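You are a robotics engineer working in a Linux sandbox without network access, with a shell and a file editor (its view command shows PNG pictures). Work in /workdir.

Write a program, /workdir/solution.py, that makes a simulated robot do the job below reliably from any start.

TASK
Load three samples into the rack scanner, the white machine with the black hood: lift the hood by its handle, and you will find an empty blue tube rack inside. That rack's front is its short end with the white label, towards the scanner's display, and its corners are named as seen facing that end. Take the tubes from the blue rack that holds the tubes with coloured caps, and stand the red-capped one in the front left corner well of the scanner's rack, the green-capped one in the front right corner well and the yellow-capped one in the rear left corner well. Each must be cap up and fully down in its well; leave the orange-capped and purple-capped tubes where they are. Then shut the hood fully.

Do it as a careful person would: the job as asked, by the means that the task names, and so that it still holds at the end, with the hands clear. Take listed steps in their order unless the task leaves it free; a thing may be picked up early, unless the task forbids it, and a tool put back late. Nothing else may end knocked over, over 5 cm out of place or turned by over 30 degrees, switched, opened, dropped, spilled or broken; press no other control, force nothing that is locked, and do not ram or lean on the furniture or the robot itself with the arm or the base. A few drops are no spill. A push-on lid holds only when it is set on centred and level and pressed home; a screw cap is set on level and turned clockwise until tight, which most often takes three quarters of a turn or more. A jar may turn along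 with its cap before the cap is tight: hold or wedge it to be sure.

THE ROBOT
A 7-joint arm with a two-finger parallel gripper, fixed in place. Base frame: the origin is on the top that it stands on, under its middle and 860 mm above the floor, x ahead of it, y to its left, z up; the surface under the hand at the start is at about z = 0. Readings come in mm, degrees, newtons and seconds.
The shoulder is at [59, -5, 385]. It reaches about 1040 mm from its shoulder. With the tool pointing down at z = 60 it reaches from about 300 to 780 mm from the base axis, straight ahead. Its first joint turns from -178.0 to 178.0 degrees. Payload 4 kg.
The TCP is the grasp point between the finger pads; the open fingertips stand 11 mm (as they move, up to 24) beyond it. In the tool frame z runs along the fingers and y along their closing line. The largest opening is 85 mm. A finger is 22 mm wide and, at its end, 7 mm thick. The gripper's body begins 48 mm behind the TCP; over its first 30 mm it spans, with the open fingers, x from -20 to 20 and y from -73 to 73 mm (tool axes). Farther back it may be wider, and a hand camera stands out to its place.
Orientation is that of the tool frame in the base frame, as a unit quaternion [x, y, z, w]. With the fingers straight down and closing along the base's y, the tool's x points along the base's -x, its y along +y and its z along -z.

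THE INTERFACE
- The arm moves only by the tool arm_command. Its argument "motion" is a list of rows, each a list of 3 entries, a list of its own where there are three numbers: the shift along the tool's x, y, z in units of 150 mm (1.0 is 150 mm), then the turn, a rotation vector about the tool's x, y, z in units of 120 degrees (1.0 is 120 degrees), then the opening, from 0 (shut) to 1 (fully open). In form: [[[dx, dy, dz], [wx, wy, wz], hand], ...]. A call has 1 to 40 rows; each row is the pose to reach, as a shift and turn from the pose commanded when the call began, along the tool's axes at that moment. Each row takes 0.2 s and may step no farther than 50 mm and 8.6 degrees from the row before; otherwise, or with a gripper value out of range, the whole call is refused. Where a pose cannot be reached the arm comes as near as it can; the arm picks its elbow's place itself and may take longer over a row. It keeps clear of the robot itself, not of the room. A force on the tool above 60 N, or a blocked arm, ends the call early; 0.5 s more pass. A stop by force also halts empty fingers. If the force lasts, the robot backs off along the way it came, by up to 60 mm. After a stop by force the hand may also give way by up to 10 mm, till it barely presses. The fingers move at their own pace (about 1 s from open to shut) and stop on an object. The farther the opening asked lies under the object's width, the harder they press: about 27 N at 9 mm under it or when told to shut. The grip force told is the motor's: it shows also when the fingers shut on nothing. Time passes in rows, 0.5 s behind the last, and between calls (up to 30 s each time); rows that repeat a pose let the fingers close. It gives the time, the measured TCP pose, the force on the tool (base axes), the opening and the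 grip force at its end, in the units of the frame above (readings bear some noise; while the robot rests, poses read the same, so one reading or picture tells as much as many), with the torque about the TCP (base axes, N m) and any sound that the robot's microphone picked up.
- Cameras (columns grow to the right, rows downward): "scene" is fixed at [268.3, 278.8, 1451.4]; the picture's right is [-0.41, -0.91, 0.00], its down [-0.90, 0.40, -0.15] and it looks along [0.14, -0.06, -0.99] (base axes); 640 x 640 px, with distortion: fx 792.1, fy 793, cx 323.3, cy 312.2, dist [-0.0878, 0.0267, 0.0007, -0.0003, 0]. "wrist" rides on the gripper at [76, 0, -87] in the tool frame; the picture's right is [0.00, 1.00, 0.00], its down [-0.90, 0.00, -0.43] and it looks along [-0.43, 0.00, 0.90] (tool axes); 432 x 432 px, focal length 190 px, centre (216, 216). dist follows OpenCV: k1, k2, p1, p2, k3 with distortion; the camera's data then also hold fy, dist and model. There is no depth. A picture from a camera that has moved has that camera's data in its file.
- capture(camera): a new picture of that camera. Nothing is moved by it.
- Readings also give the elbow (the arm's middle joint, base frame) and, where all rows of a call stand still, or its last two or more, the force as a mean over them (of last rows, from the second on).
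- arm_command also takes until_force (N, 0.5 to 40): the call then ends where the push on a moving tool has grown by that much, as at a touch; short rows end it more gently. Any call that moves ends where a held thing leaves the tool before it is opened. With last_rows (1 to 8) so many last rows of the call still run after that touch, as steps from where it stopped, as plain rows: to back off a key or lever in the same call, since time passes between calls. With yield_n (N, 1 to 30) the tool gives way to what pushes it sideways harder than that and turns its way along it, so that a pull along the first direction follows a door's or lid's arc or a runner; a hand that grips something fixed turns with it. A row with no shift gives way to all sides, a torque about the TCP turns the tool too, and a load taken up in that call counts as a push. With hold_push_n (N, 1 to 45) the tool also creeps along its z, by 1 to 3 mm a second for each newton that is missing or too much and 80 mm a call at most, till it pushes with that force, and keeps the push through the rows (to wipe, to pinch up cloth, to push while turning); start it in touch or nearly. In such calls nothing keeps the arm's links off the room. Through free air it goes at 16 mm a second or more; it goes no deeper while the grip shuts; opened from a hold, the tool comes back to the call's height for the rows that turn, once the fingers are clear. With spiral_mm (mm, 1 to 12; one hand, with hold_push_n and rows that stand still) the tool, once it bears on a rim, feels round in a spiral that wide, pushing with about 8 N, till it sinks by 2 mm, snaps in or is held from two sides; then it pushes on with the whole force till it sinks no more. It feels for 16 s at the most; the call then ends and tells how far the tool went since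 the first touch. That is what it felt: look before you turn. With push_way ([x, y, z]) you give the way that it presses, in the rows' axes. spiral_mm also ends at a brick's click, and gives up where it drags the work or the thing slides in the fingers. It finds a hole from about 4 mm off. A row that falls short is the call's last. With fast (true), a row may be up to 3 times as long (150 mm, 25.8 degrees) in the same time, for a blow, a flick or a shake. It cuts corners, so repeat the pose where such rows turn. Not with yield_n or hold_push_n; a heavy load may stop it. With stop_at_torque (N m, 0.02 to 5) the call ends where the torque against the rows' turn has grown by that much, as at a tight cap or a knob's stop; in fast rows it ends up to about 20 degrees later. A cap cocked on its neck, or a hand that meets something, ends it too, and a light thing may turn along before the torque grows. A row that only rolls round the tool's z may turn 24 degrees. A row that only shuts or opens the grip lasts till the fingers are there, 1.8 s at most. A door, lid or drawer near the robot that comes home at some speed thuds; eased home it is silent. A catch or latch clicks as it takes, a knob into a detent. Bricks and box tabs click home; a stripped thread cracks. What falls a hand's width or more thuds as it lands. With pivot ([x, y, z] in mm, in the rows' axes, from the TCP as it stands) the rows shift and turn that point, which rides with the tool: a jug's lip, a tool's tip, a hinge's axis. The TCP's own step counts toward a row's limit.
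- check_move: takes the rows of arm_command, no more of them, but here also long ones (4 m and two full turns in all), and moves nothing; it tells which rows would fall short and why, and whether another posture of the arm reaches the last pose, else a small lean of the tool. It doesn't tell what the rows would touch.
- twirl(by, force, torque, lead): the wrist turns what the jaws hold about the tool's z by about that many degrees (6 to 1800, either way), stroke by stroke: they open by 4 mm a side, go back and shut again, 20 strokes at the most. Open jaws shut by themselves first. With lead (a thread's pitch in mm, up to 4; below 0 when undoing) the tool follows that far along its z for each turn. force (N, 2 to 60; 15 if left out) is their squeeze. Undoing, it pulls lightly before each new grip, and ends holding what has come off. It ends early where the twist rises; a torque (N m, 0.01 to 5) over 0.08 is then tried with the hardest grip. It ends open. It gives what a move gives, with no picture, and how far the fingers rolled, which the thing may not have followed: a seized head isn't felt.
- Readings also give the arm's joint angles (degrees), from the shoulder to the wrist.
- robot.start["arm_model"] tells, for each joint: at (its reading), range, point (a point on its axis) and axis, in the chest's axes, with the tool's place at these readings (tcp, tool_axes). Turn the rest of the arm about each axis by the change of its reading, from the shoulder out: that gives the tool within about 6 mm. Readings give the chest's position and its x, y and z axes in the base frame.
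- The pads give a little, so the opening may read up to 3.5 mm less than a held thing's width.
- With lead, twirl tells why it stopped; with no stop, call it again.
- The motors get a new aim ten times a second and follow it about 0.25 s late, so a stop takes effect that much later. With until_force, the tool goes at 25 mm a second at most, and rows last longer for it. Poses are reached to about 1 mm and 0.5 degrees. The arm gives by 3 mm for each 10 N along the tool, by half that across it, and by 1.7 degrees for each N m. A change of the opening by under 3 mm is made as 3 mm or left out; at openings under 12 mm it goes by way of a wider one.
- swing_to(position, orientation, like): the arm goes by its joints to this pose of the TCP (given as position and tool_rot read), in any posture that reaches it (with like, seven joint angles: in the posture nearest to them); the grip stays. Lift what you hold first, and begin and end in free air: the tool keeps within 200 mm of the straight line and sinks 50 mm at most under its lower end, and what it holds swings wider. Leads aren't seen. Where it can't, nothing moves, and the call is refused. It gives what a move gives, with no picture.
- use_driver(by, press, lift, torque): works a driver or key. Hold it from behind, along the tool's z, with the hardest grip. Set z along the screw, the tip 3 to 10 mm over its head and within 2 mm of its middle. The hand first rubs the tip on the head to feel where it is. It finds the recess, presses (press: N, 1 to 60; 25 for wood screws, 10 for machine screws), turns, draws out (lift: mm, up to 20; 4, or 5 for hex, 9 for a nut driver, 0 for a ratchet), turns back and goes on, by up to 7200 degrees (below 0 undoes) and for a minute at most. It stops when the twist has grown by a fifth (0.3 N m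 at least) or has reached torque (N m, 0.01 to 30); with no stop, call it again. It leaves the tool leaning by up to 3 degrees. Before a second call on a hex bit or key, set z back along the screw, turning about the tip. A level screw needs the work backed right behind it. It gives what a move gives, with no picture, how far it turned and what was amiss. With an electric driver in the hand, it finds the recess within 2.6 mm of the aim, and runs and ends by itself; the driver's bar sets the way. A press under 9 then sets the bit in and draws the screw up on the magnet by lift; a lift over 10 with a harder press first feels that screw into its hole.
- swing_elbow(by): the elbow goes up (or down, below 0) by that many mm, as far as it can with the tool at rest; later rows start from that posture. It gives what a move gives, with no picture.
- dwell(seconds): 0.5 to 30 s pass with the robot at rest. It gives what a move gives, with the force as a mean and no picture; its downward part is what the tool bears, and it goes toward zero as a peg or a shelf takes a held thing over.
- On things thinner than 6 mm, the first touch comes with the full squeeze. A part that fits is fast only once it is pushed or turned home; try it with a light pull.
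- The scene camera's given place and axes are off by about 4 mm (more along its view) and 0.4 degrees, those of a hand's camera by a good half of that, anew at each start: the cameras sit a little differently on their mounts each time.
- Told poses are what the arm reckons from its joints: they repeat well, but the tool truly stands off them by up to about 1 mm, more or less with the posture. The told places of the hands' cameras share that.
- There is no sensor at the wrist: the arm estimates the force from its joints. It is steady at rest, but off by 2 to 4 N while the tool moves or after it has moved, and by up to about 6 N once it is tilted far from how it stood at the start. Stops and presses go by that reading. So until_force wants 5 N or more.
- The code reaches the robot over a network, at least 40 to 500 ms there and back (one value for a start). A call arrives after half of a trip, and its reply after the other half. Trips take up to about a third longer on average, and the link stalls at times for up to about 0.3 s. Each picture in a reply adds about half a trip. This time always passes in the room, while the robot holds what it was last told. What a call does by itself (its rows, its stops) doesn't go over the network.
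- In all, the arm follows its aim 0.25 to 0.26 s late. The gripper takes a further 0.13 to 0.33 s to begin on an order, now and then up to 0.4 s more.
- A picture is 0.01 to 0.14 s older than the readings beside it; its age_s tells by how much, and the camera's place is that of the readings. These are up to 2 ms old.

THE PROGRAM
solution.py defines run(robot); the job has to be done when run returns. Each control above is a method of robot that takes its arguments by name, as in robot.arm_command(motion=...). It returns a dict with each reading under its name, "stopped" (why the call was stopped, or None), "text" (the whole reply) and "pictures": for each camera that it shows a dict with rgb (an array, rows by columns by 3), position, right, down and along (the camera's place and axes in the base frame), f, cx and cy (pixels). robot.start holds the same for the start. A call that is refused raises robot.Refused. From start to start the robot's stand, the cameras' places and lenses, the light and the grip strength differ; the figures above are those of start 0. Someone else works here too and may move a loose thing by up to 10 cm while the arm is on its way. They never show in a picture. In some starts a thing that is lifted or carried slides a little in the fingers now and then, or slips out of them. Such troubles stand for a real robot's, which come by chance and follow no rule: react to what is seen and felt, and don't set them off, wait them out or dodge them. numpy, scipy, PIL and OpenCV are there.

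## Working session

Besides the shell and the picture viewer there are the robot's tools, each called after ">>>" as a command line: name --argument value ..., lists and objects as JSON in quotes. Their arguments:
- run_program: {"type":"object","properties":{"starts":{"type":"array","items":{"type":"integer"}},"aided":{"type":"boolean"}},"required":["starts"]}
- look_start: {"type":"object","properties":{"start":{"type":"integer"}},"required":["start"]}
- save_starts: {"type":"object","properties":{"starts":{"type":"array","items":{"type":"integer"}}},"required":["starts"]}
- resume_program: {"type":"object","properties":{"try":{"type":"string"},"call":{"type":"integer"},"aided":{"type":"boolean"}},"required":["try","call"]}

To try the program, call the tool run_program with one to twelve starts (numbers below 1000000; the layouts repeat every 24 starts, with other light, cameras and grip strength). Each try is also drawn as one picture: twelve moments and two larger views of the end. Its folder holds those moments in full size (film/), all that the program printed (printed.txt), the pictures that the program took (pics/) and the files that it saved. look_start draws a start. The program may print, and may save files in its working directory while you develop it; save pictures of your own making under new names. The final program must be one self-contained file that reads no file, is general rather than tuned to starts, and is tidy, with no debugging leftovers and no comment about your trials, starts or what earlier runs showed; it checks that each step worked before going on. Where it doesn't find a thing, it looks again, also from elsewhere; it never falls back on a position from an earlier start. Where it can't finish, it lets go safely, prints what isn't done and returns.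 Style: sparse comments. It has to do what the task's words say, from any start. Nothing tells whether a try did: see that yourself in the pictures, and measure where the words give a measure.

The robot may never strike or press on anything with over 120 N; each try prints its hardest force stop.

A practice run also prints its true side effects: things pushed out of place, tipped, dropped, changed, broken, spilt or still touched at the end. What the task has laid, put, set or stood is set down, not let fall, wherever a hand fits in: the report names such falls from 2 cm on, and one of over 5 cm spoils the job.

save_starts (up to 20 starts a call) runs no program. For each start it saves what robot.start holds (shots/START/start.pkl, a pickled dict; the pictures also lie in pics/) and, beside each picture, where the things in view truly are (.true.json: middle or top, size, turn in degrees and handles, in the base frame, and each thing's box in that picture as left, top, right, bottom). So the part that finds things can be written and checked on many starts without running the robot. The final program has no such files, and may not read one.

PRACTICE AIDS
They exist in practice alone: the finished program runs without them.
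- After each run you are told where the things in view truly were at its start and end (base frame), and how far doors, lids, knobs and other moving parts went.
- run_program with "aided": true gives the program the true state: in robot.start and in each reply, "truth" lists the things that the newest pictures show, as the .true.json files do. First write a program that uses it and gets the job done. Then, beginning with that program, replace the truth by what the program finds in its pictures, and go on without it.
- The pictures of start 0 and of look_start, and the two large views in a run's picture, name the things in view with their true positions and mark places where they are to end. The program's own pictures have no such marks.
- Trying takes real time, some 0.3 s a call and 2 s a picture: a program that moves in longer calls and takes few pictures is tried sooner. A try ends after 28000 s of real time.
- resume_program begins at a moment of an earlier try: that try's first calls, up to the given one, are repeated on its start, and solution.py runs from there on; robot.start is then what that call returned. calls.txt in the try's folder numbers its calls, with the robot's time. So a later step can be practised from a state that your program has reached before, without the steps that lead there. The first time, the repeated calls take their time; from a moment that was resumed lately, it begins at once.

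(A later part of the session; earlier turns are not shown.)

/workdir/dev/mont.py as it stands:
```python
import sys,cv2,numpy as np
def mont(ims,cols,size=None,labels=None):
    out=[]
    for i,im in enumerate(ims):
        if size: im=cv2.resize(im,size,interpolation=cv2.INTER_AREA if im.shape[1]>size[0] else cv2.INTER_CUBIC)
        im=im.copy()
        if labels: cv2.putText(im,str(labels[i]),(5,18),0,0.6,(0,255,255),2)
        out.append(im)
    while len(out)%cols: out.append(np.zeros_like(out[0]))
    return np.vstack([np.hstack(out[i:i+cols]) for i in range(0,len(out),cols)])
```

View /workdir/dev/z.png

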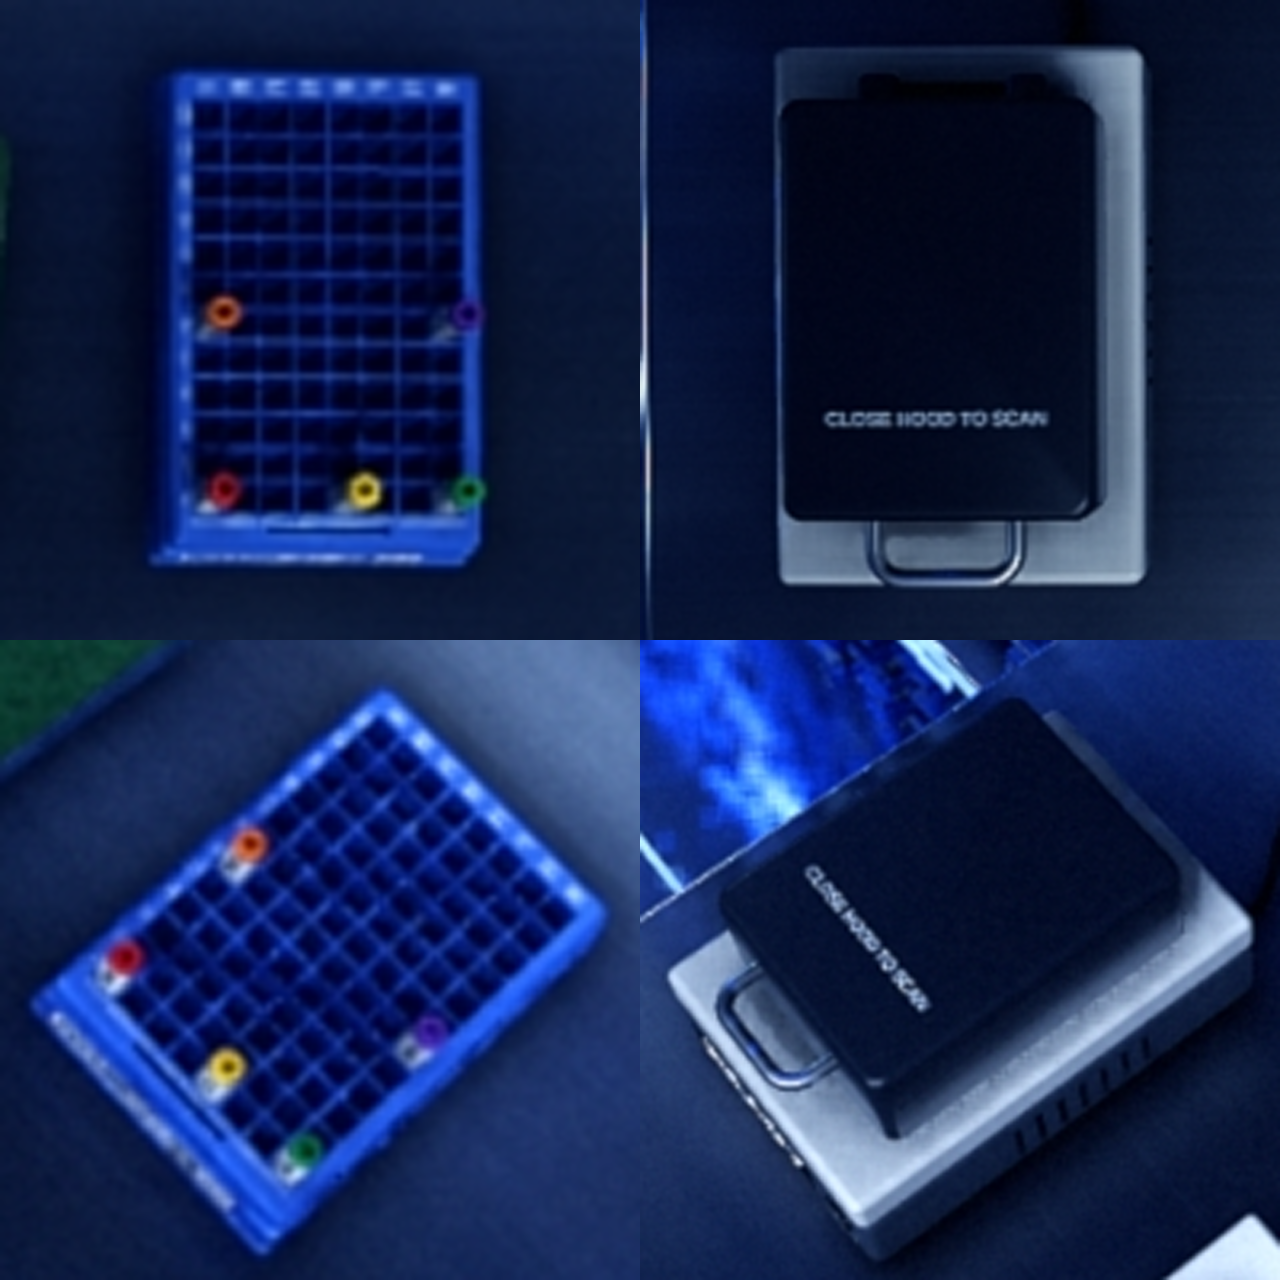

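```bash
cd /workdir/dev; cat > base0.py <<'E'
import pickle
import numpy as np
import cv2
from scipy.spatial.transform import Rotation as Rot

UP = np.array([0.0, 0.0, 1.0])

def unit(v):
    v = np.asarray(v, float)
    return v / np.linalg.norm(v)

def turn(axis, deg):
    return Rot.from_rotvec(unit(axis) * np.radians(deg)).as_matrix()

def leaning(way, tilt):
    """Tool axes: camera on the side `way`, fingers pointing down and `tilt` degrees towards it."""
    s, c = np.sin(np.radians(tilt)), np.cos(np.radians(tilt))
    way = unit(way)
    x, z = c * way + s * UP, s * way - c * UP
    return np.column_stack([x, np.cross(z, x), z])

class Kin:
    def __init__(self, start):
        m = start["arm_model"]
        C, c = np.array(start["chest axes"]).T, np.array(start["chest position"])
        self.at = np.array(m["at"]); self.range = np.array(m["range"])
        self.point = np.array(m["point"]) @ C.T + c
        self.axis = np.array([unit(a) for a in m["axis"]]) @ C.T
        self.tcp = C @ m["tcp"] + c
        self.R = C @ np.array(m["tool_axes"]).T
    def fk(self, q):
        R, t = np.eye(3), np.zeros(3)
        pts, axs = [], []
        Ms = Rot.from_rotvec(self.axis * np.radians(q - self.at)[:, None]).as_matrix()
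        for p, a, M in zip(self.point, self.axis, Ms):
            pts.append(R @ p + t); axs.append(R @ a)
            t = t + R @ (p - M @ p); R = R @ M
        return R @ self.tcp + t, R @ self.R, np.array(pts), np.array(axs)
    def ik(self, p, R):
        w = p - 310 * R[:, 2] - self.point[0]
        az = np.degrees(np.arctan2(w[1], w[0]))
        yaw = (np.degrees(np.arctan2(R[1, 0], R[0, 0])) - az + 180) % 360 - 180
        q = np.array([az, 40, 0, 80, 0, 60, yaw], float)
        free = [0, 1, 3, 4, 5, 6]
        for _ in range(40):
            p1, R1, pts, axs = self.fk(q)
            e = np.r_[(p - p1) / 300, Rot.from_matrix(R @ R1.T).as_rotvec()]
            if np.linalg.norm(e) < 1e-3:
                q[6] = (q[6] + 180) % 360 - 180
                return q
            J = np.vstack([np.cross(axs, p1 - pts).T / 300, axs.T])[:, free]
            d = np.degrees(np.linalg.solve(J.T @ J + 1e-3 * np.eye(6), J.T @ e))
            q[free] += d * min(1, 20 / np.abs(d).max())
            q[3] = max(q[3], 1)
        return None

class Arm:
    def __init__(self, robot):
        self.robot = robot
        self.last = robot.start
        self.p, self.R = self.measured()
        self.gap = min(85.0, robot.start["finger_gap"])
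        self.log = []
        self.kin = Kin(robot.start) if "arm_model" in robot.start else None
    def measured(self):
        return np.array(self.last["position"], float), Rot.from_quat(self.last["tool_rot"]).as_matrix()
    def report(self, tag=""):
        p, R = self.measured()
        r = self.last
        print(tag, "t", r["clock"], "p", p, "err", np.round(p - self.p, 1), np.round(np.degrees(Rot.from_matrix(R @ self.R.T).as_rotvec()), 2), "F", r["contact_force"], "T", r["ft_torque"], "gap", r["finger_gap"], r["gripper_force"], "q", r["joint angles"], r["stopped"], r.get("sound"))
    def rows(self, poses, **kw):
        while poses:
            part, poses = poses[:40], poses[40:]
            motion = [[(self.R.T @ (p - self.p) / 150).tolist(), (np.degrees(Rot.from_matrix(self.R.T @ R).as_rotvec()) / 120).tolist(), float(np.clip(g / 85, 0, 1))] for p, R, g in part]
            self.last = self.robot.arm_command(motion=motion, **kw)
            self.p, self.R, self.gap = part[-1]
            if self.last["stopped"]:
                self.report("STOP")
                self.p, self.R = self.measured()
                return False
        return True
    def line(self, a, b, step=40, ang=8):
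        (p0, R0, g0), (p1, R1, g1) = a, b
        rv = Rot.from_matrix(R0.T @ R1).as_rotvec()
        n = max(1, int(np.ceil(max(np.linalg.norm(p1 - p0) / step, np.degrees(np.linalg.norm(rv)) / ang))))
        return [(p0 + (p1 - p0) * k / n, R0 @ Rot.from_rotvec(rv * k / n).as_matrix(), g1) for k in range(1, n + 1)]
    def go(self, p=None, R=None, gap=None, step=40, hold=2, **kw):
        b = (self.p if p is None else np.array(p, float), self.R if R is None else R, self.gap if gap is None else gap)
        return self.rows(self.line((self.p, self.R, self.gap), b, step) + [b] * hold, **kw)
    def swing(self, p, R):
        q = self.kin.ik(np.array(p, float), R)
        self.last = self.robot.swing_to(position=[float(v) for v in p], orientation=Rot.from_matrix(R).as_quat().tolist(), like=q.tolist())
        self.p, self.R = np.array(p, float), R
    def snap(self, tag, cam="wrist"):
        r = self.robot.capture(camera=cam)
        self.log.append((tag, {**self.last, **r}))
        return r
    def keep(self, tag):
        self.log.append((tag, self.last))
    def save(self):
        pickle.dump(self.log, open("log.pkl", "wb"))
E
cat > t1.py <<'E'
from base0 import *
import json
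np.set_printoptions(precision=0,suppress=True)
for i in (0,1,2,4):
    s=pickle.load(open(f'../shots/{i}/start.pkl','rb'))
    k=Kin(s)
    h=[t for t in json.load(open(f'../shots/{i}/pics/000_scene.true.json'))['things'] if t['name']=='scanner hood'][0]
    ax=unit(h['axis']);piv=np.array(h['pivot']);piv[2]=0;fw=np.cross(UP,ax)
    W=lambda a,f,z: piv+a*ax+f*fw+z*UP
    print(i)
    for tilt,yaw in ((15,0),(20,0),(20,-30),(25,-45),(25,-30),(45,-30)):
        R=leaning(turn(UP,yaw)@ax,tilt)
        print(' a12',tilt,yaw,k.ik(W(31.5,40.5,90)-18*R[:,2],R),k.ik(W(31.5,40.5,150)-18*R[:,2],R))
    for yaw in range(0,360,30):
        R=leaning(turn(UP,yaw)@ax,20)
        print(' src',yaw,k.ik(W(-462,-41,38)-18*R[:,2],R))
E
python3 t1.py
```

```text
0
 a12 15 0 [27. 56.  0. 76. -8. 33. 24.] [27. 51.  0. 75. -7. 40. 23.]
 a12 20 0 [ 26.  55.   0.  83. -15.  24.  32.] [ 26.  49.   0.  82. -12.  31.  28.]
 a12 20 -30 [ 32.  55.   0.  83.  14.  24. -30.] [ 32.  49.   0.  82.  11.  31. -26.]
 a12 25 -45 [ 37.  55.   0.  85.  38.  24. -69.] [ 37.  49.   0.  84.  30.  30. -61.]
 a12 25 -30 [ 33.  53.   0.  89.  29.  16. -45.] [ 33.  47.   0.  88.  20.  22. -36.]
 a12 45 -30 [  37.   56.    0.  107.  147.   29. -167.] [  37.   48.    0.  108.  139.   24. -157.]
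 src 0 [ -38.   50.    0.  141. -124.   24. -151.]
 src 30 [ -36.   49.    0.  131.  -69.   20. -180.]
 src 60 [-31.  50.   0. 122. -32.  27. 167.]
 src 90 [-24.  51.   0. 116. -13.  33. 171.]
 src 120 [ -16.   51.    0.  114.    0.   35. -180.]
 src 150 [  -8.   51.    0.  116.   14.   33. -171.]
 src 180 [  -0.   50.    0.  122.   33.   26. -167.]
 src 210 [  5.  49.   0. 131.  71.  20. 179.]
 src 240 [  6.  50.   0. 142. 126.  25. 150.]
 src 270 [ -0.  55.   0. 151. 159.  42. 153.]
 src 300 [-16.  58.   0. 155.   1. -53.   1.]
 src 330 [ -32.   54.    0.  151. -158.   41. -152.]
1
 a12 15 0 [-15.  66.   0.  53.  -5.  47.  18.] [-15.  61.   0.  51.  -5.  53.  17.]
 a12 20 0 [-16.  63.   0.  62.  -9.  36.  22.] [-16.  58.   0.  61.  -8.  42.  21.]
 a12 20 -30 [-10.  63.   0.  61.  11.  37. -27.] [-10.  58.   0.  60.  10.  43. -26.]
 a12 25 -45 [ -7.  63.   0.  64.  26.  36. -57.] [ -7.  58.   0.  63.  23.  42. -53.]
 a12 25 -30 [-10.  61.   0.  69.  18.  28. -35.] [-10.  56.   0.  68.  15.  34. -32.]
 a12 45 -30 [  -6.   60.    0.   89.  125.   21. -144.] [  -6.   53.    0.   90.  110.   18. -128.]
 src 0 [ -65.   50.    0.  138. -131.   25. -162.]
 src 30 [-67.  49.   0. 128. -76.  21. 172.]
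 src 60 [-64.  50.   0. 118. -37.  28. 159.]
 src 90 [-58.  52.   0. 110. -18.  37. 164.]
 src 120 [-51.  53.   0. 106.  -5.  41. 175.]
 src 150 [ -44.   53.    0.  106.    7.   41. -173.]
 src 180 [ -37.   52.    0.  111.   21.   35. -162.]
 src 210 [ -31.   50.    0.  120.   42.   27. -159.]
 src 240 [ -29.   49.    0.  130.   86.   20. -177.]
 src 270 [-31.  50.   0. 140. 139.  27. 161.]
 src 300 [-42.  52.   0. 147. -10. -38.  -9.]
 src 330 [-56.  52.   0. 146.  15. -37.  13.]
2
 a12 15 0 [29. 62.  0. 63. -6. 41. 21.] [29. 57.  0. 61. -6. 48. 20.]
 a12 20 0 [ 28.  59.   0.  70. -11.  31.  26.] [28. 54.  0. 69. -9. 38. 24.]
 a12 20 -30 [ 33.  59.   0.  70.  12.  32. -27.] [ 33.  54.   0.  69.  10.  38. -25.]
 a12 25 -45 [ 37.  60.   0.  72.  30.  31. -61.] [ 37.  54.   0.  71.  25.  37. -55.]
 a12 25 -30 [ 34.  58.   0.  77.  21.  23. -37.] [ 34.  52.   0.  76.  17.  29. -32.]
 a12 45 -30 [  38.   58.    0.   96.  136.   23. -155.] [  38.   51.    0.   97.  124.   19. -142.]
 src 0 [ -27.   50.    0.  139. -128.   24. -158.]
 src 30 [-28.  49.   0. 129. -72.  21. 174.]
 src 60 [-24.  50.   0. 119. -35.  28. 162.]
 src 90 [-17.  51.   0. 112. -16.  36. 167.]
 src 120 [-10.  52.   0. 109.  -3.  39. 177.]
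 src 150 [  -2.   52.    0.  110.   10.   38. -171.]
 src 180 [   5.   51.    0.  115.   25.   32. -163.]
 src 210 [  10.   50.    0.  124.   51.   24. -165.]
 src 240 [ 12.  49.   0. 134. 102.  20. 170.]
 src 270 [  8.  51.   0. 144. 149.  31. 156.]
 src 300 [ -5.  54.   0. 150.  -5. -43.  -6.]
 src 330 [ -19.   53.    0.  148. -162.   38. -162.]
4
 a12 15 0 [81. 74.  0. 33. -3. 58. 10.] [81. 70.  0. 30. -3. 64. 10.]
 a12 20 0 [81. 69.  0. 46. -5. 45. 12.] [81. 65.  0. 44. -4. 51. 11.]
 a12 20 -30 [ 85.  71.   0.  42.  11.  49. -31.] [ 85.  67.   0.  41.  10.  55. -30.]
 a12 25 -45 [ 89.  71.   0.  44.  23.  49. -57.] [ 89.  67.   0.  42.  21.  54. -54.]
 a12 25 -30 [ 86.  68.   0.  52.  17.  39. -38.] [ 86.  63.   0.  51.  16.  44. -35.]
 a12 45 -30 [  91.   65.    0.   76.   93.   21. -116.] [  91.   59.    0.   76.   79.   21. -101.]
 src 0 [  43.   50.    0.  142. -149.   29. -162.]
 src 30 [  38.   49.    0.  132. -101.   20. -177.]
 src 60 [ 39.  50.   0. 121. -50.  25. 160.]
 src 90 [ 43.  51.   0. 112. -25.  34. 160.]
 src 120 [ 50.  53.   0. 106. -10.  40. 169.]
 src 150 [  57.   53.    0.  104.    1.   42. -178.]
 src 180 [  64.   53.    0.  107.   14.   39. -166.]
 src 210 [  71.   51.    0.  114.   30.   32. -158.]
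 src 240 [  75.   49.    0.  124.   59.   23. -163.]
 src 270 [ 75.  49.   0. 134. 114.  21. 170.]
 src 300 [ 68.  51.   0. 143. 157.  32. 164.]
 src 330 [ 54.  52.   0. 146.   3. -38.   3.]
```

```bash
cd /workdir/dev; sed -i 's/for tilt,yaw in .*:/for tilt,yaw in ((15,-25),):/; s/@ax,20)/@ax,15)/' t1.py; python3 t1.py | grep -v "src 3[03]0" | paste - - - ; cat > e1.py <<'E'

def run(robot):
    A = Arm(robot)
    h = [t for t in robot.start["truth"] if t["name"] == "scanner hood"][0]
    ax = unit(h["axis"]); piv = np.array(h["pivot"]); piv[2] = 0; fw = np.cross(UP, ax)
    W = lambda a, f, z: piv + a * ax + f * fw + z * UP
    try:
        R = leaning(turn(UP, -25) @ ax, 15)
        A.swing(W(-40, 130, 300), R); A.report("swing"); print(A.last["text"]); print(A.last.keys())
        A.snap("scan_hi"); A.snap("scene1", "scene")
        A.go(W(-30, 200, 190), gap=30, hold=4); A.report("go"); print(A.last["text"]); print(A.last.keys(), A.last["pictures"].keys())
        A.snap("scan_lo")
        A.go(W(0, 300, 160), leaning(-fw, 40)); A.report("go")
        A.snap("scan_front")
        A.go(W(-160, 150, 200), leaning(ax, 50)); A.report("go")
        A.snap("scan_side")
        R = leaning(turn(UP, 45) @ ax, 15)
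        A.go(W(-200, 150, 250), leaning(ax, 15))
        A.swing(W(-440, -110, 160), R); A.report("swing")
        A.snap("src_hi")
        t = W(-398.5, -40.5, 0)
        A.go(t + 60 * UP - 18 * R[:, 2], gap=24, hold=4); A.report("go")
        A.snap("src_lo")
        A.go(t + 37 * UP - 18 * R[:, 2], until_force=8); A.report("down")
        A.snap("src_at")
        A.go(gap=0, hold=0); A.report("grip"); print(A.last["text"])
        A.snap("src_grip")
        A.go(A.p + 35 * UP, step=8); A.report("lift")
        A.snap("src_lift")
        A.go(A.p - 35 * UP, step=4, until_force=8); A.report("back"); print(A.last["text"])
        A.snap("src_back")
        A.go(gap=24, hold=0); A.report("open")
        A.go(A.p + 60 * UP, gap=24); A.report("up")
        A.go(gap=0, hold=0); A.report("shut")
        A.snap("src_shut")
        print([t for t in A.log[-1][1]["truth"] if "stored" not in t["name"]])
    finally:
        A.save()
E
cat base0.py e1.py > ../solution.py
```

```text
0	 a12 15 -25 [ 31.  56.   0.  77.   5.  33. -15.] [ 31.  51.   0.  75.   4.  39. -14.]	 src 0 [ -32.   48.    0.  141. -130.   19. -152.]
 src 30 [ -32.   48.    0.  133.  -75.   15. -179.]	 src 60 [-28.  48.   0. 126. -34.  20. 166.]	 src 90 [-22.  49.   0. 121. -14.  25. 170.]
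 src 120 [ -16.   49.    0.  119.    0.   27. -180.]	 src 150 [  -9.   49.    0.  121.   15.   25. -170.]	 src 180 [  -3.   48.    0.  126.   35.   20. -166.]
 src 210 [  0.  48.   0. 133.  77.  15. 178.]	 src 240 [  0.  48.   0. 141. 131.  19. 152.]	 src 270 [ -5.  50.   0. 148. 161.  31. 157.]
1	 a12 15 -25 [-12.  66.   0.  53.   5.  47. -16.] [-12.  61.   0.  52.   4.  53. -15.]	 src 0 [ -60.   48.    0.  136. -131.   17. -168.]
 src 30 [-62.  48.   0. 129. -74.  16. 166.]	 src 60 [-60.  49.   0. 121. -36.  22. 155.]	 src 90 [-56.  50.   0. 115. -17.  29. 162.]
 src 120 [-50.  50.   0. 111.  -5.  33. 175.]	 src 150 [ -44.   50.    0.  112.    7.   33. -172.]	 src 180 [ -39.   49.    0.  116.   20.   28. -160.]
 src 210 [ -35.   48.    0.  122.   41.   21. -155.]	 src 240 [ -33.   48.    0.  130.   85.   15. -171.]	 src 270 [-36.  48.   0. 138. 139.  19. 166.]
2	 a12 15 -25 [ 32.  62.   0.  63.   5.  41. -15.] [ 32.  57.   0.  62.   4.  47. -14.]	 src 0 [ -22.   48.    0.  138. -129.   18. -163.]
 src 30 [-23.  48.   0. 130. -73.  16. 171.]	 src 60 [-20.  48.   0. 122. -35.  22. 159.]	 src 90 [-16.  49.   0. 117. -16.  28. 165.]
 src 120 [-10.  50.   0. 114.  -3.  31. 177.]	 src 150 [  -3.   50.    0.  115.    9.   30. -170.]	 src 180 [   2.   49.    0.  119.   25.   25. -161.]
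 src 210 [   6.   48.    0.  126.   51.   18. -161.]	 src 240 [  7.  48.   0. 134. 104.  15. 174.]	 src 270 [  3.  48.   0. 141. 150.  23. 161.]
4	 a12 15 -25 [ 84.  75.   0.  31.   6.  60. -21.] [ 84.  71.   0.  29.   5.  66. -20.]	 src 0 [  47.   48.    0.  138. -149.   20. -168.]
 src 30 [ 42.  48.   0. 131. -98.  15. 176.]	 src 60 [ 43.  48.   0. 123. -48.  19. 155.]	 src 90 [ 46.  49.   0. 116. -24.  27. 157.]
 src 120 [ 51.  50.   0. 111. -10.  33. 168.]	 src 150 [  57.   51.    0.  110.    1.   34. -178.]	 src 180 [  63.   50.    0.  112.   13.   32. -165.]
 src 210 [  67.   49.    0.  118.   29.   25. -155.]	 src 240 [  70.   48.    0.  125.   57.   18. -157.]	 src 270 [ 70.  47.   0. 133. 112.  15. 178.]
```

>>> run_program --starts '[0]' --aided true

```text
start 0: the program ran to its end; ended at 52 s after 26 calls; force stops 0; side effects: none; picture: runs/003_start0/film.png
truly, at the start (base frame, mm): scanner hood middle [581.0, 338.0, 113.0], turned to -0.0 degrees (shut 0.0, open 100.0); stock rack middle [799.0, -69.0, 494.0], turned -135.0 degrees; stored tube middle [742.0, -57.0, 233.0], turned 90.0 degrees; stored tube middle [749.0, -51.0, 233.0], turned -45.0 degrees; stored tube middle [755.0, -45.0, 233.0], turned -180.0 degrees; stored tube middle [761.0, -38.0, 233.0], turned 45.0 degrees; stored tube middle [768.0, -32.0, 233.0], turned -90.0 degrees; stored tube middle [774.0, -25.0, 233.0], turned 135.0 degrees; stock rack middle [713.0, -156.0, 494.0], turned -135.0 degrees; stored tube middle [780.0, -19.0, 233.0], turned 0.0 degrees; sample rack middle [713.0, -156.0, 366.0], turned -135.0 degrees; stored tube middle [787.0, -13.0, 233.0], turned -135.0 degrees; stock rack middle [799.0, -71.0, 553.0], turned -135.0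 degrees; stock rack middle [713.0, -156.0, 553.0], turned -135.0 degrees; stock rack middle [886.0, 16.0, 494.0], turned -135.0 degrees; sample rack middle [885.0, 15.0, 366.0], turned -135.0 degrees
truly, at the end (base frame, mm): scanner hood middle [581.0, 338.0, 113.0], turned to -0.0 degrees (shut 0.0, open 100.0); red capped tube middle [389.0, -35.0, 21.0], turned -135.0 degrees; yellow capped tube middle [364.0, -60.0, 21.0], turned -134.0 degrees; green capped tube middle [345.0, -80.0, 21.0], turned -134.0 degrees; tube cap middle [389.0, -35.0, 42.0], turned -135.0 degrees; tube cap middle [364.0, -60.0, 42.0], turned -134.0 degrees; tube cap middle [421.0, -66.0, 42.0], turned -135.0 degrees; tube cap middle [345.0, -80.0, 42.0], turned -134.0 degrees; orange capped tube middle [421.0, -66.0, 21.0], turned -135.0 degrees; order rack middle [402.0, -92.0, 13.0], turned -135.0 degrees; window sponge middle [488.0, -7.0, 16.0]; tube reader cord middle [562.0, 73.0, 7.0]; rack cover middle [219.0, -177.0, 12.0], turned -135.0 degrees; tube reader plug middle [649.0, -27.0, 72.0], turned -135.0 degrees; tube reader middle [417.0, 205.0, 31.0], turned -135.0 degrees; stored tube middle [577.0, -223.0, 233.0], turned -45.0 degrees
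truly, parts that move: scanner hood turns from 0 (shut) to 100 (open) degrees: -0 at the start, -0 to -0 on the way, -0 at the end; scan key slides from 0 (shut) to 2 (open) mm: -0 at the start, -0 to -0 on the way, -0 at the end; clear key slides from 0 (shut) to 2 (open) mm: -0 at the start, -0 to -0 on the way, -0 at the end
-0.6, 0.5] T [0.09, 0.25, 0.02] gap 24.0 0.3 q [-24.3, 38.6, -5.6, 125.0, -27.5, 24.0, 135.6] None None
shut t 51.7 p [389.9 -39.  114.4] err [0.  0.1 0. ] [ 0.21 -0.07 -0.09] F [2.2, -0.5, 0.5] T [0.08, 0.24, 0.01] gap 0.0 21.7 q [-24.3, 38.7, -5.6, 125.0, -27.5, 24.0, 135.6] None None
[{'name': 'scanner hood', 'centre': [581.0, 338.0, 113.0], 'handles': [[506.0, 413.0, 110.0]], 'moves': 'turns', 'axis': [0.71, 0.71, 0.0], 'pivot': [643.0, 276.0, 80.0], 'now': -0.0, 'shut_open': [0.0, 100.0]}, {'name': 'yellow capped tube', 'centre': [364.0, -60.0, 21.0], 'size': [8.0, 8.0, 38.0], 'yaw': -134.0, 'tilt': 0, 'foot_top_z': [2.0, 40.0]}, {'name': 'green capped tube', 'centre': [345.0, -80.0, 21.0], 'size': [8.0, 8.0, 38.0], 'yaw': -134.0, 'tilt': 0, 'foot_top_z': [2.0, 40.0]}, {'name': 'tube cap', 'centre': [389.0, -35.0, 42.0], 'size': [8.0, 8.0, 4.0], 'yaw': -135.0, 'tilt': 0, 'foot_top_z': [40.0, 44.0]}, {'name': 'tube cap', 'centre': [364.0, -60.0, 42.0], 'size': [8.0, 8.0, 4.0], 'yaw': -134.0, 'tilt': 0, 'foot_top_z': [40.0, 44.0]}, {'name': 'tube cap', 'centre': [421.0, -66.0, 42.0], 'size': [8.0, 8.0, 4.0], 'yaw': -135.0, 'tilt': 0, 'foot_top_z': [40.0, 44.0]}, {'name': 'tube cap', 'centre': [345.0, -80.0, 42.0], 'size': [8.0, 8.0, 4.0], 'yaw': -134.0, 'tilt': 0, 'foot_top_z': [40.0, 44.0]}, {'name': 'orange capped tube', 'centre': [421.0, -66.0, 21.0], 'size': [8.0, 8.0, 38.0], 'yaw': -135.0, 'tilt': 0, 'foot_top_z': [2.0, 40.0]}, {'name': 'spent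 tube', 'centre': [377.0, -111.0, 23.0], 'size': [8.0, 8.0, 42.0], 'yaw': -134.0, 'tilt': 0, 'foot_top_z': [2.0, 44.0]}, {'name': 'order rack', 'centre': [402.0, -92.0, 13.0], 'size': [86.0, 128.0, 25.0], 'yaw': -135.0, 'tilt': 0, 'foot_top_z': [0.0, 25.0]}, {'name': 'window sponge', 'centre': [488.0, -7.0, 16.0], 'corners': [[540.0, -22.0, 3.0], [482.0, 47.0, 3.0], [436.0, 8.0, 3.0], [494.0, -61.0, 17.0]], 'top_z': 32.0}, {'name': 'tube reader cord', 'centre': [562.0, 73.0, 7.0], 'corners': [[642.0, -19.0, 21.0], [643.0, -19.0, 28.0], [453.0, 169.0, 15.0], [453.0, 169.0, 15.0]], 'top_z': 42.0}, {'name': 'rack cover', 'centre': [219.0, -177.0, 12.0], 'size': [79.0, 121.0, 23.0], 'yaw': -135.0, 'tilt': 0, 'foot_top_z': [0.0, 23.0]}, {'name': 'tube reader plug', 'centre': [649.0, -27.0, 72.0], 'size': [36.0, 40.0, 43.0], 'yaw': -135.0, 'tilt': 90, 'foot_top_z': [52.0, 92.0]}, {'name': 'tube reader', 'centre': [417.0, 205.0, 31.0], 'size': [76.0, 96.0, 62.0], 'yaw': -135.0, 'tilt': 0, 'foot_top_z': [0.0, 62.0]}]
```

```bash
cd /workdir; ls runs/003_start0 runs/003_start0/pics | head -40; cut -c1-260 runs/003_start0/printed.txt | grep -v '^chest\|^elbow\|^joint\|^tool_rot\|^ft_t\|^gripper_f' | head -70; head -30 runs/003_start0/calls.txt | cut -c1-100
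cat > dev/lg.py <<'E'
import pickle,sys,glob,cv2,numpy as np
from mont import mont
def load(run):
    d=sorted(glob.glob(f'/workdir/runs/{run}*'))[-1]
    f=glob.glob(d+'/**/log.pkl',recursive=True)[0]
    return pickle.load(open(f,'rb'))
if __name__=='__main__':
    L=load(sys.argv[1]); cols=int(sys.argv[2]); size=int(sys.argv[3]); sel=sys.argv[4:]
    ims=[];labs=[]
    for tag,r in L:
        if sel and tag not in sel: continue
        for c,p in r['pictures'].items():
            ims.append(p['rgb'][:,:,::-1]);labs.append(tag)
    cv2.imwrite('/workdir/dev/z.png',mont(ims,cols,(size,size),labs))
E
cd dev; python3 lg.py 003 4 432
```

```text
runs/003_start0:
calls.txt
film
film.png
log.pkl
pics
printed.txt
solution.py

runs/003_start0/pics:
000_scene.json
000_scene.png
000_wrist.json
000_wrist.png
003_wrist.json
003_wrist.png
004_scene.json
004_scene.png
006_wrist.json
006_wrist.png
009_wrist.json
009_wrist.png
011_wrist.json
011_wrist.png
016_wrist.json
016_wrist.png
018_wrist.json
018_wrist.png
021_wrist.json
021_wrist.png
023_wrist.json
023_wrist.png
025_wrist.json
025_wrist.png
028_wrist.json
028_wrist.png
033_wrist.json
033_wrist.png
swing t 9.3 p [522.8 339.3 300.3] err [ 0.  -0.3  0.3] [-0.29 -0.11 -0.05] F [0.9, -0.4, 0.1] T [0.18, 0.17, -0.12] gap 85.2 0.1 q [38.8, 31.4, 0.0, 86.1, 6.7, 48.6, -22.7] None None
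clock: 9.3
position: [522.8, 339.3, 300.3]
contact_force: [0.9, -0.4, 0.1]
finger_gap: 85.2
dict_keys(['stopped', 'text', 'clock', 'position', 'tool_rot', 'contact_force', 'ft_torque', 'finger_gap', 'gripper_force', 'joint angles', 'elbow', 'chest position', 'chest axes', 'truth', 'pictures'])
go t 12.6 p [480.  396.3 189.5] err [-0.4  0.1 -0.5] [-0.16 -0.07 -0.17] F [0.9, -0.4, 2.6] T [0.05, 0.34, 0.05] gap 29.7 0.1 q [48.7, 40.8, 2.9, 92.2, 9.0, 34.0, -33.7] None None
clock: 12.6
position: [480.0, 396.3, 189.5]
contact_force: [0.9, -0.4, 2.6]
mean force: [0.95, -0.24, 2.15]
finger_gap: 29.7
dict_keys(['stopped', 'text', 'clock', 'position', 'tool_rot', 'contact_force', 'mean force', 'ft_torque', 'finger_gap', 'gripper_force', 'joint angles', 'elbow', "joints allow a turn about the tool's z of", 'chest position', 'chest axes', 'truth', 'pictures']
go t 16.1 p [430.6 488.3 160.1] err [-0.3  0.2  0.1] [-0.18 -0.05  0.03] F [-0.5, -1.0, 0.4] T [0.13, -0.03, -0.04] gap 29.7 0.0 q [82.9, 71.4, 38.3, 50.0, 1.6, 78.3, -109.3] None None
go t 20.8 p [425.5 304.3 193.9] err [ 1.7 35.4 -6.1] [  0.04   1.91 -14.57] F [1.4, -1.3, 0.1] T [0.09, 0.13, 0.03] gap 29.7 0.1 q [73.2, 43.2, 36.0, 144.9, 7.5, -49.4, -33.3] None None
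swing t 33.2 p [ 409.4 -112.8  160.3] err [-0.3  0.1  0.3] [ 0.27  0.2  -0.3 ] F [2.8, 0.1, 1.3] T [-0.12, 0.43, 0.23] gap 29.7 0.0 q [-29.4, 34.9, -0.3, 114.6, -20.6, 40.0, 135.8] None None
go t 35.8 p [390.  -39.   77.5] err [0.1 0.1 0.1] [ 0.19 -0.06 -0.17] F [1.9, 0.4, -0.1] T [-0.1, 0.27, -0.04] gap 23.7 0.0 q [-26.9, 45.0, -9.1, 125.1, -27.4, 17.2, 136.7] None None
down t 38.5 p [389.9 -39.   54.2] err [ 0.   0.1 -0.2] [ 0.19 -0.06 -0.17] F [1.5, 0.2, 1.4] T [-0.04, 0.06, -0.14] gap 23.7 0.1 q [-28.1, 49.1, -10.8, 124.9, -27.4, 13.3, 137.5] None None
grip t 40.5 p [390.  -39.   54.3] err [ 0.1  0.1 -0.1] [ 0.21 -0.07 -0.09] F [1.4, 0.1, 1.4] T [-0.03, 0.06, -0.13] gap 7.5 27.2 q [-28.1, 49.1, -10.8, 124.8, -27.4, 13.3, 137.5] None None
clock: 40.5
position: [390.0, -39.0, 54.3]
contact_force: [1.4, 0.1, 1.4]
mean force: [1.42, 0.17, 1.45]
finger_gap: 7.5
lift t 43.2 p [389.9 -39.1  89. ] err [ 0.  -0.  -0.4] [ 0.21 -0.07 -0.09] F [1.2, -0.3, 1.7] T [0.15, 0.19, -0.05] gap 7.5 27.6 q [-25.1, 42.9, -6.6, 125.2, -30.2, 19.7, 139.0] None None
back t 46.7 p [389.8 -39.2  54.3] err [-0.1 -0.1 -0.1] [ 0.19 -0.06 -0.17] F [1.4, 0.4, 1.5] T [-0.08, 0.24, 0.08] gap 7.5 27.1 q [-27.3, 48.9, -9.7, 124.9, -30.6, 13.7, 140.6] None None
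clock: 46.7
position: [389.8, -39.2, 54.3]
contact_force: [1.4, 0.4, 1.5]
mean force: [1.43, 0.41, 1.55]
finger_gap: 7.5
open t 48.6 p [389.8 -39.2  54.3] err [-0.1 -0.1 -0.1] [ 0.21 -0.07 -0.09] F [1.3, 0.4, 1.6] T [-0.07, 0.22, 0.07] gap 24.0 0.1 q [-27.3, 48.9, -9.7, 124.9, -30.6, 13.7, 140.6] None None
up t 50.3 p [389.9 -39.  114.5] err [0.  0.1 0.1] [ 0.11 -0.14 -0.18] F [2.2, -0.6, 0.5] T [0.09, 0.25, 0.02] gap 24.0 0.3 q [-24.3, 38.6, -5.6, 125.0, -27.5, 24.0, 135.6] None None
shut t 51.7 p [389.9 -39.  114.4] err [0.  0.1 0. ] [ 0.21 -0.07 -0.09] F [2.2, -0.5, 0.5] T [0.08, 0.24, 0.01] gap 0.0 21.7 q [-24.3, 38.7, -5.6, 125.0, -27.5, 24.0, 135.6] None None
[{'name': 'scanner hood', 'centre': [581.0, 338.0, 113.0], 'handles': [[506.0, 413.0, 110.0]], 'moves': 'turns', 'axis': [0.71, 0.71, 0.0], 'pivot': [643.0, 276.0, 80.0], 'now': -0.0, 'shut_open': [0.0, 100.0]}, {'name': 'yellow capped tube', 'centre': [364.0,
1 9.3 s swing_to
2 9.6 s capture
3 10.1 s capture
4 12.6 s arm_command
5 12.9 s capture
6 16.1 s arm_command
7 16.4 s capture
8 20.8 s arm_command
9 21.1 s capture
10 24.1 s arm_command
11 33.2 s swing_to
12 33.5 s capture
13 35.8 s arm_command
14 36.2 s capture
15 38.5 s arm_command
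16 38.8 s capture
17 40.5 s arm_command
18 40.9 s capture
19 43.2 s arm_command
20 43.5 s capture
21 46.7 s arm_command
22 47.0 s capture
23 48.6 s arm_command
24 50.3 s arm_command
25 51.7 s arm_command
26 52.0 s capture
```

View /workdir/dev/z.png

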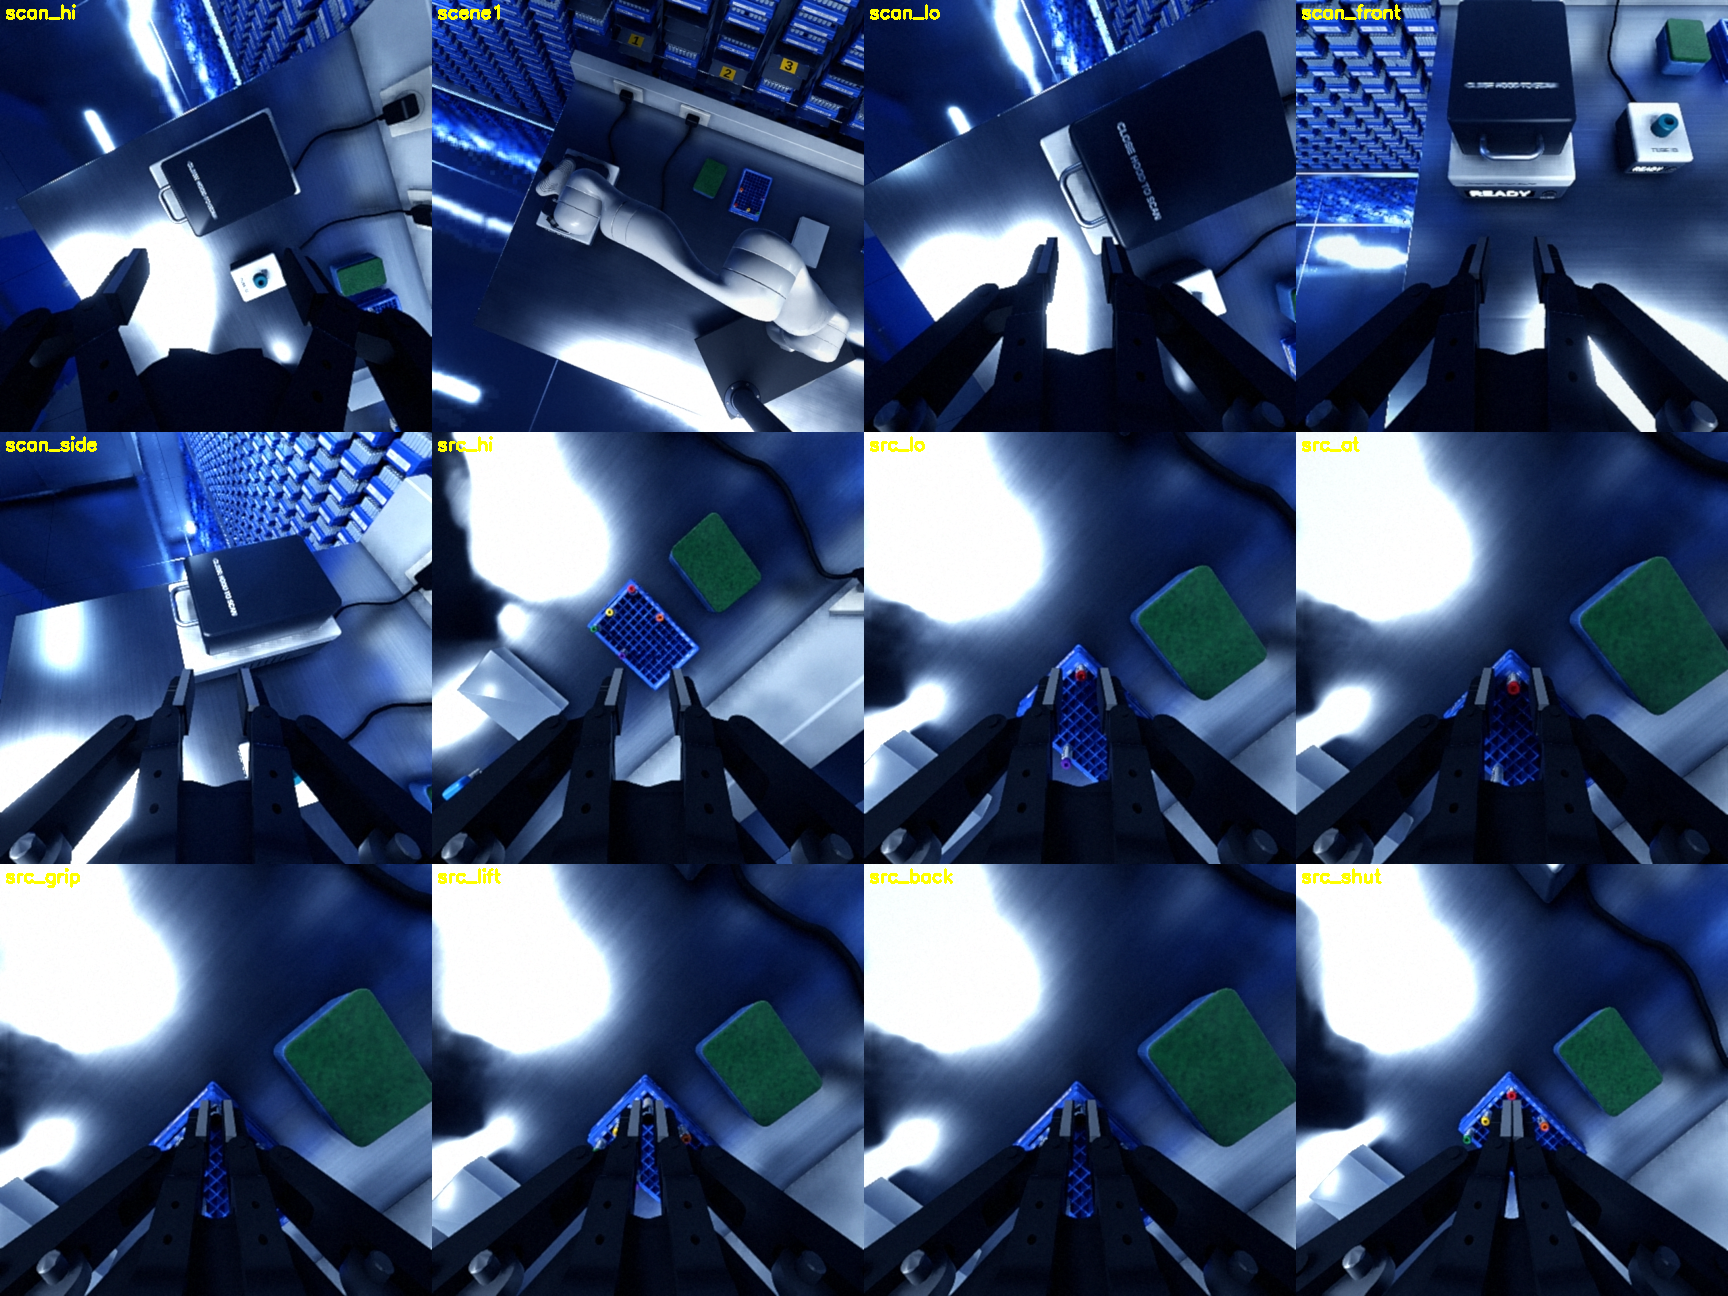

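```bash
cd /workdir/dev; cat > zoom.py <<'E'
import sys
from lg import *
L=load(sys.argv[1]); cols=int(sys.argv[2]); size=int(sys.argv[3]); cx,cy,h=map(int,sys.argv[4].split(',')); sel=sys.argv[5:]
ims=[];labs=[]
for tag,r in L:
    if sel and not any(tag.startswith(s) for s in sel): continue
    for c,p in r['pictures'].items():
        if c!='wrist': continue
        im=p['rgb'][cy-h:cy+h,cx-h:cx+h,::-1]
        ims.append((255*(im/255.)**0.7).astype(np.uint8));labs.append(tag)
cv2.imwrite('/workdir/dev/z.png',mont(ims,cols,(size,size),labs))
E
python3 zoom.py 003 3 480 216,235,60 src_hi src_lo src_at src_grip src_lift src_shut
```

```text
(no output)
```

View /workdir/dev/z.png

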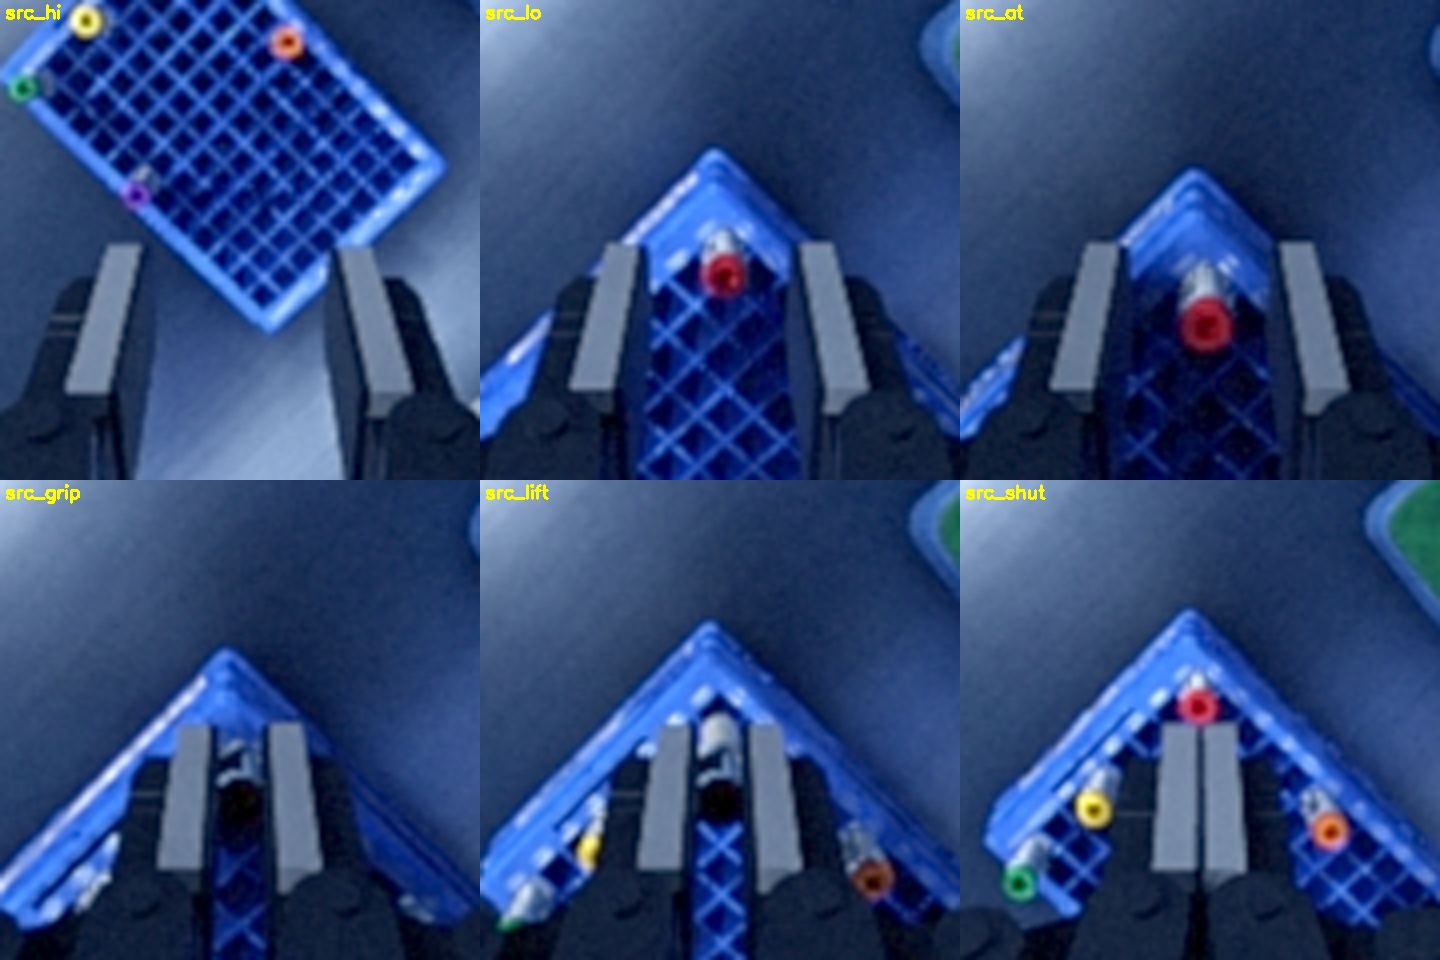

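```bash
cd /workdir/dev; cat > vis0.py <<'E'
import numpy as np,cv2
def project(pic,P):
    d=np.asarray(P,float)-pic['position']
    z=d@pic['along']; x=d@pic['right']/z; y=d@pic['down']/z
    if 'dist' in pic:
        k1,k2,p1,p2,k3=pic['dist']; r=x*x+y*y; g=1+r*(k1+r*(k2+r*k3))
        x,y=x*g+2*p1*x*y+p2*(r+2*x*x),y*g+p1*(r+2*y*y)+2*p2*x*y
    return np.stack([pic['f']*x+pic['cx']-.5,pic.get('fy',pic['f'])*y+pic['cy']-.5],-1)
def rect(pic,o,u,v,us,vs):
    P=o+us[None,:,None]*u+vs[:,None,None]*v
    m=project(pic,P).astype(np.float32)
    return cv2.remap(pic['rgb'],m[...,0],m[...,1],cv2.INTER_CUBIC)
def grid(im,us,vs,st=20):
    im=(255*(im[:,:,::-1]/255.)**0.6).astype(np.uint8).copy()
    for i,a in enumerate(us):
        if abs(a/st-round(a/st))<1e-6:
            im[::4,i]=(0,255,0); cv2.putText(im,'%d'%round(a),(i,10),0,0.35,(0,255,255))
    for i,a in enumerate(vs):
        if abs(a/st-round(a/st))<1e-6:
            im[i,::4]=(0,255,0); cv2.putText(im,'%d'%round(a),(0,i),0,0.35,(0,255,255))
    return im
E
cat > t2.py <<'E'
from vis0 import *
from lg import *
L=dict(load('003'))
ax=np.array([1,1,0])/2**.5;fw=np.array([-1,1,0])/2**.5;UP=np.array([0,0,1.]);piv=np.array([642.9,276.2,0])
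us=np.arange(-300,300)/3;vs=np.arange(-120,720)/3
a=[grid(rect(L['scan_hi']['pictures']['wrist'],piv+z*UP,-ax,fw,us,vs),us,vs) for z in (148,76)]
a.append(grid(rect(L['scan_lo']['pictures']['wrist'],piv+110*UP,-ax,fw,us,vs),us,vs))
zs=np.arange(480,0,-1)/3
b=[grid(rect(L['scan_front']['pictures']['wrist'],piv+170*fw,-ax,UP,us,zs),us,zs)]
vs=np.arange(-300,900)/3
b.append(grid(rect(L['scan_side']['pictures']['wrist'],piv-58*ax,fw,UP,vs,zs),vs,zs))
cv2.imwrite('z.png',np.vstack([np.hstack(a),np.hstack(b)]))
E
python3 t2.py
```

```text
(no output)
```

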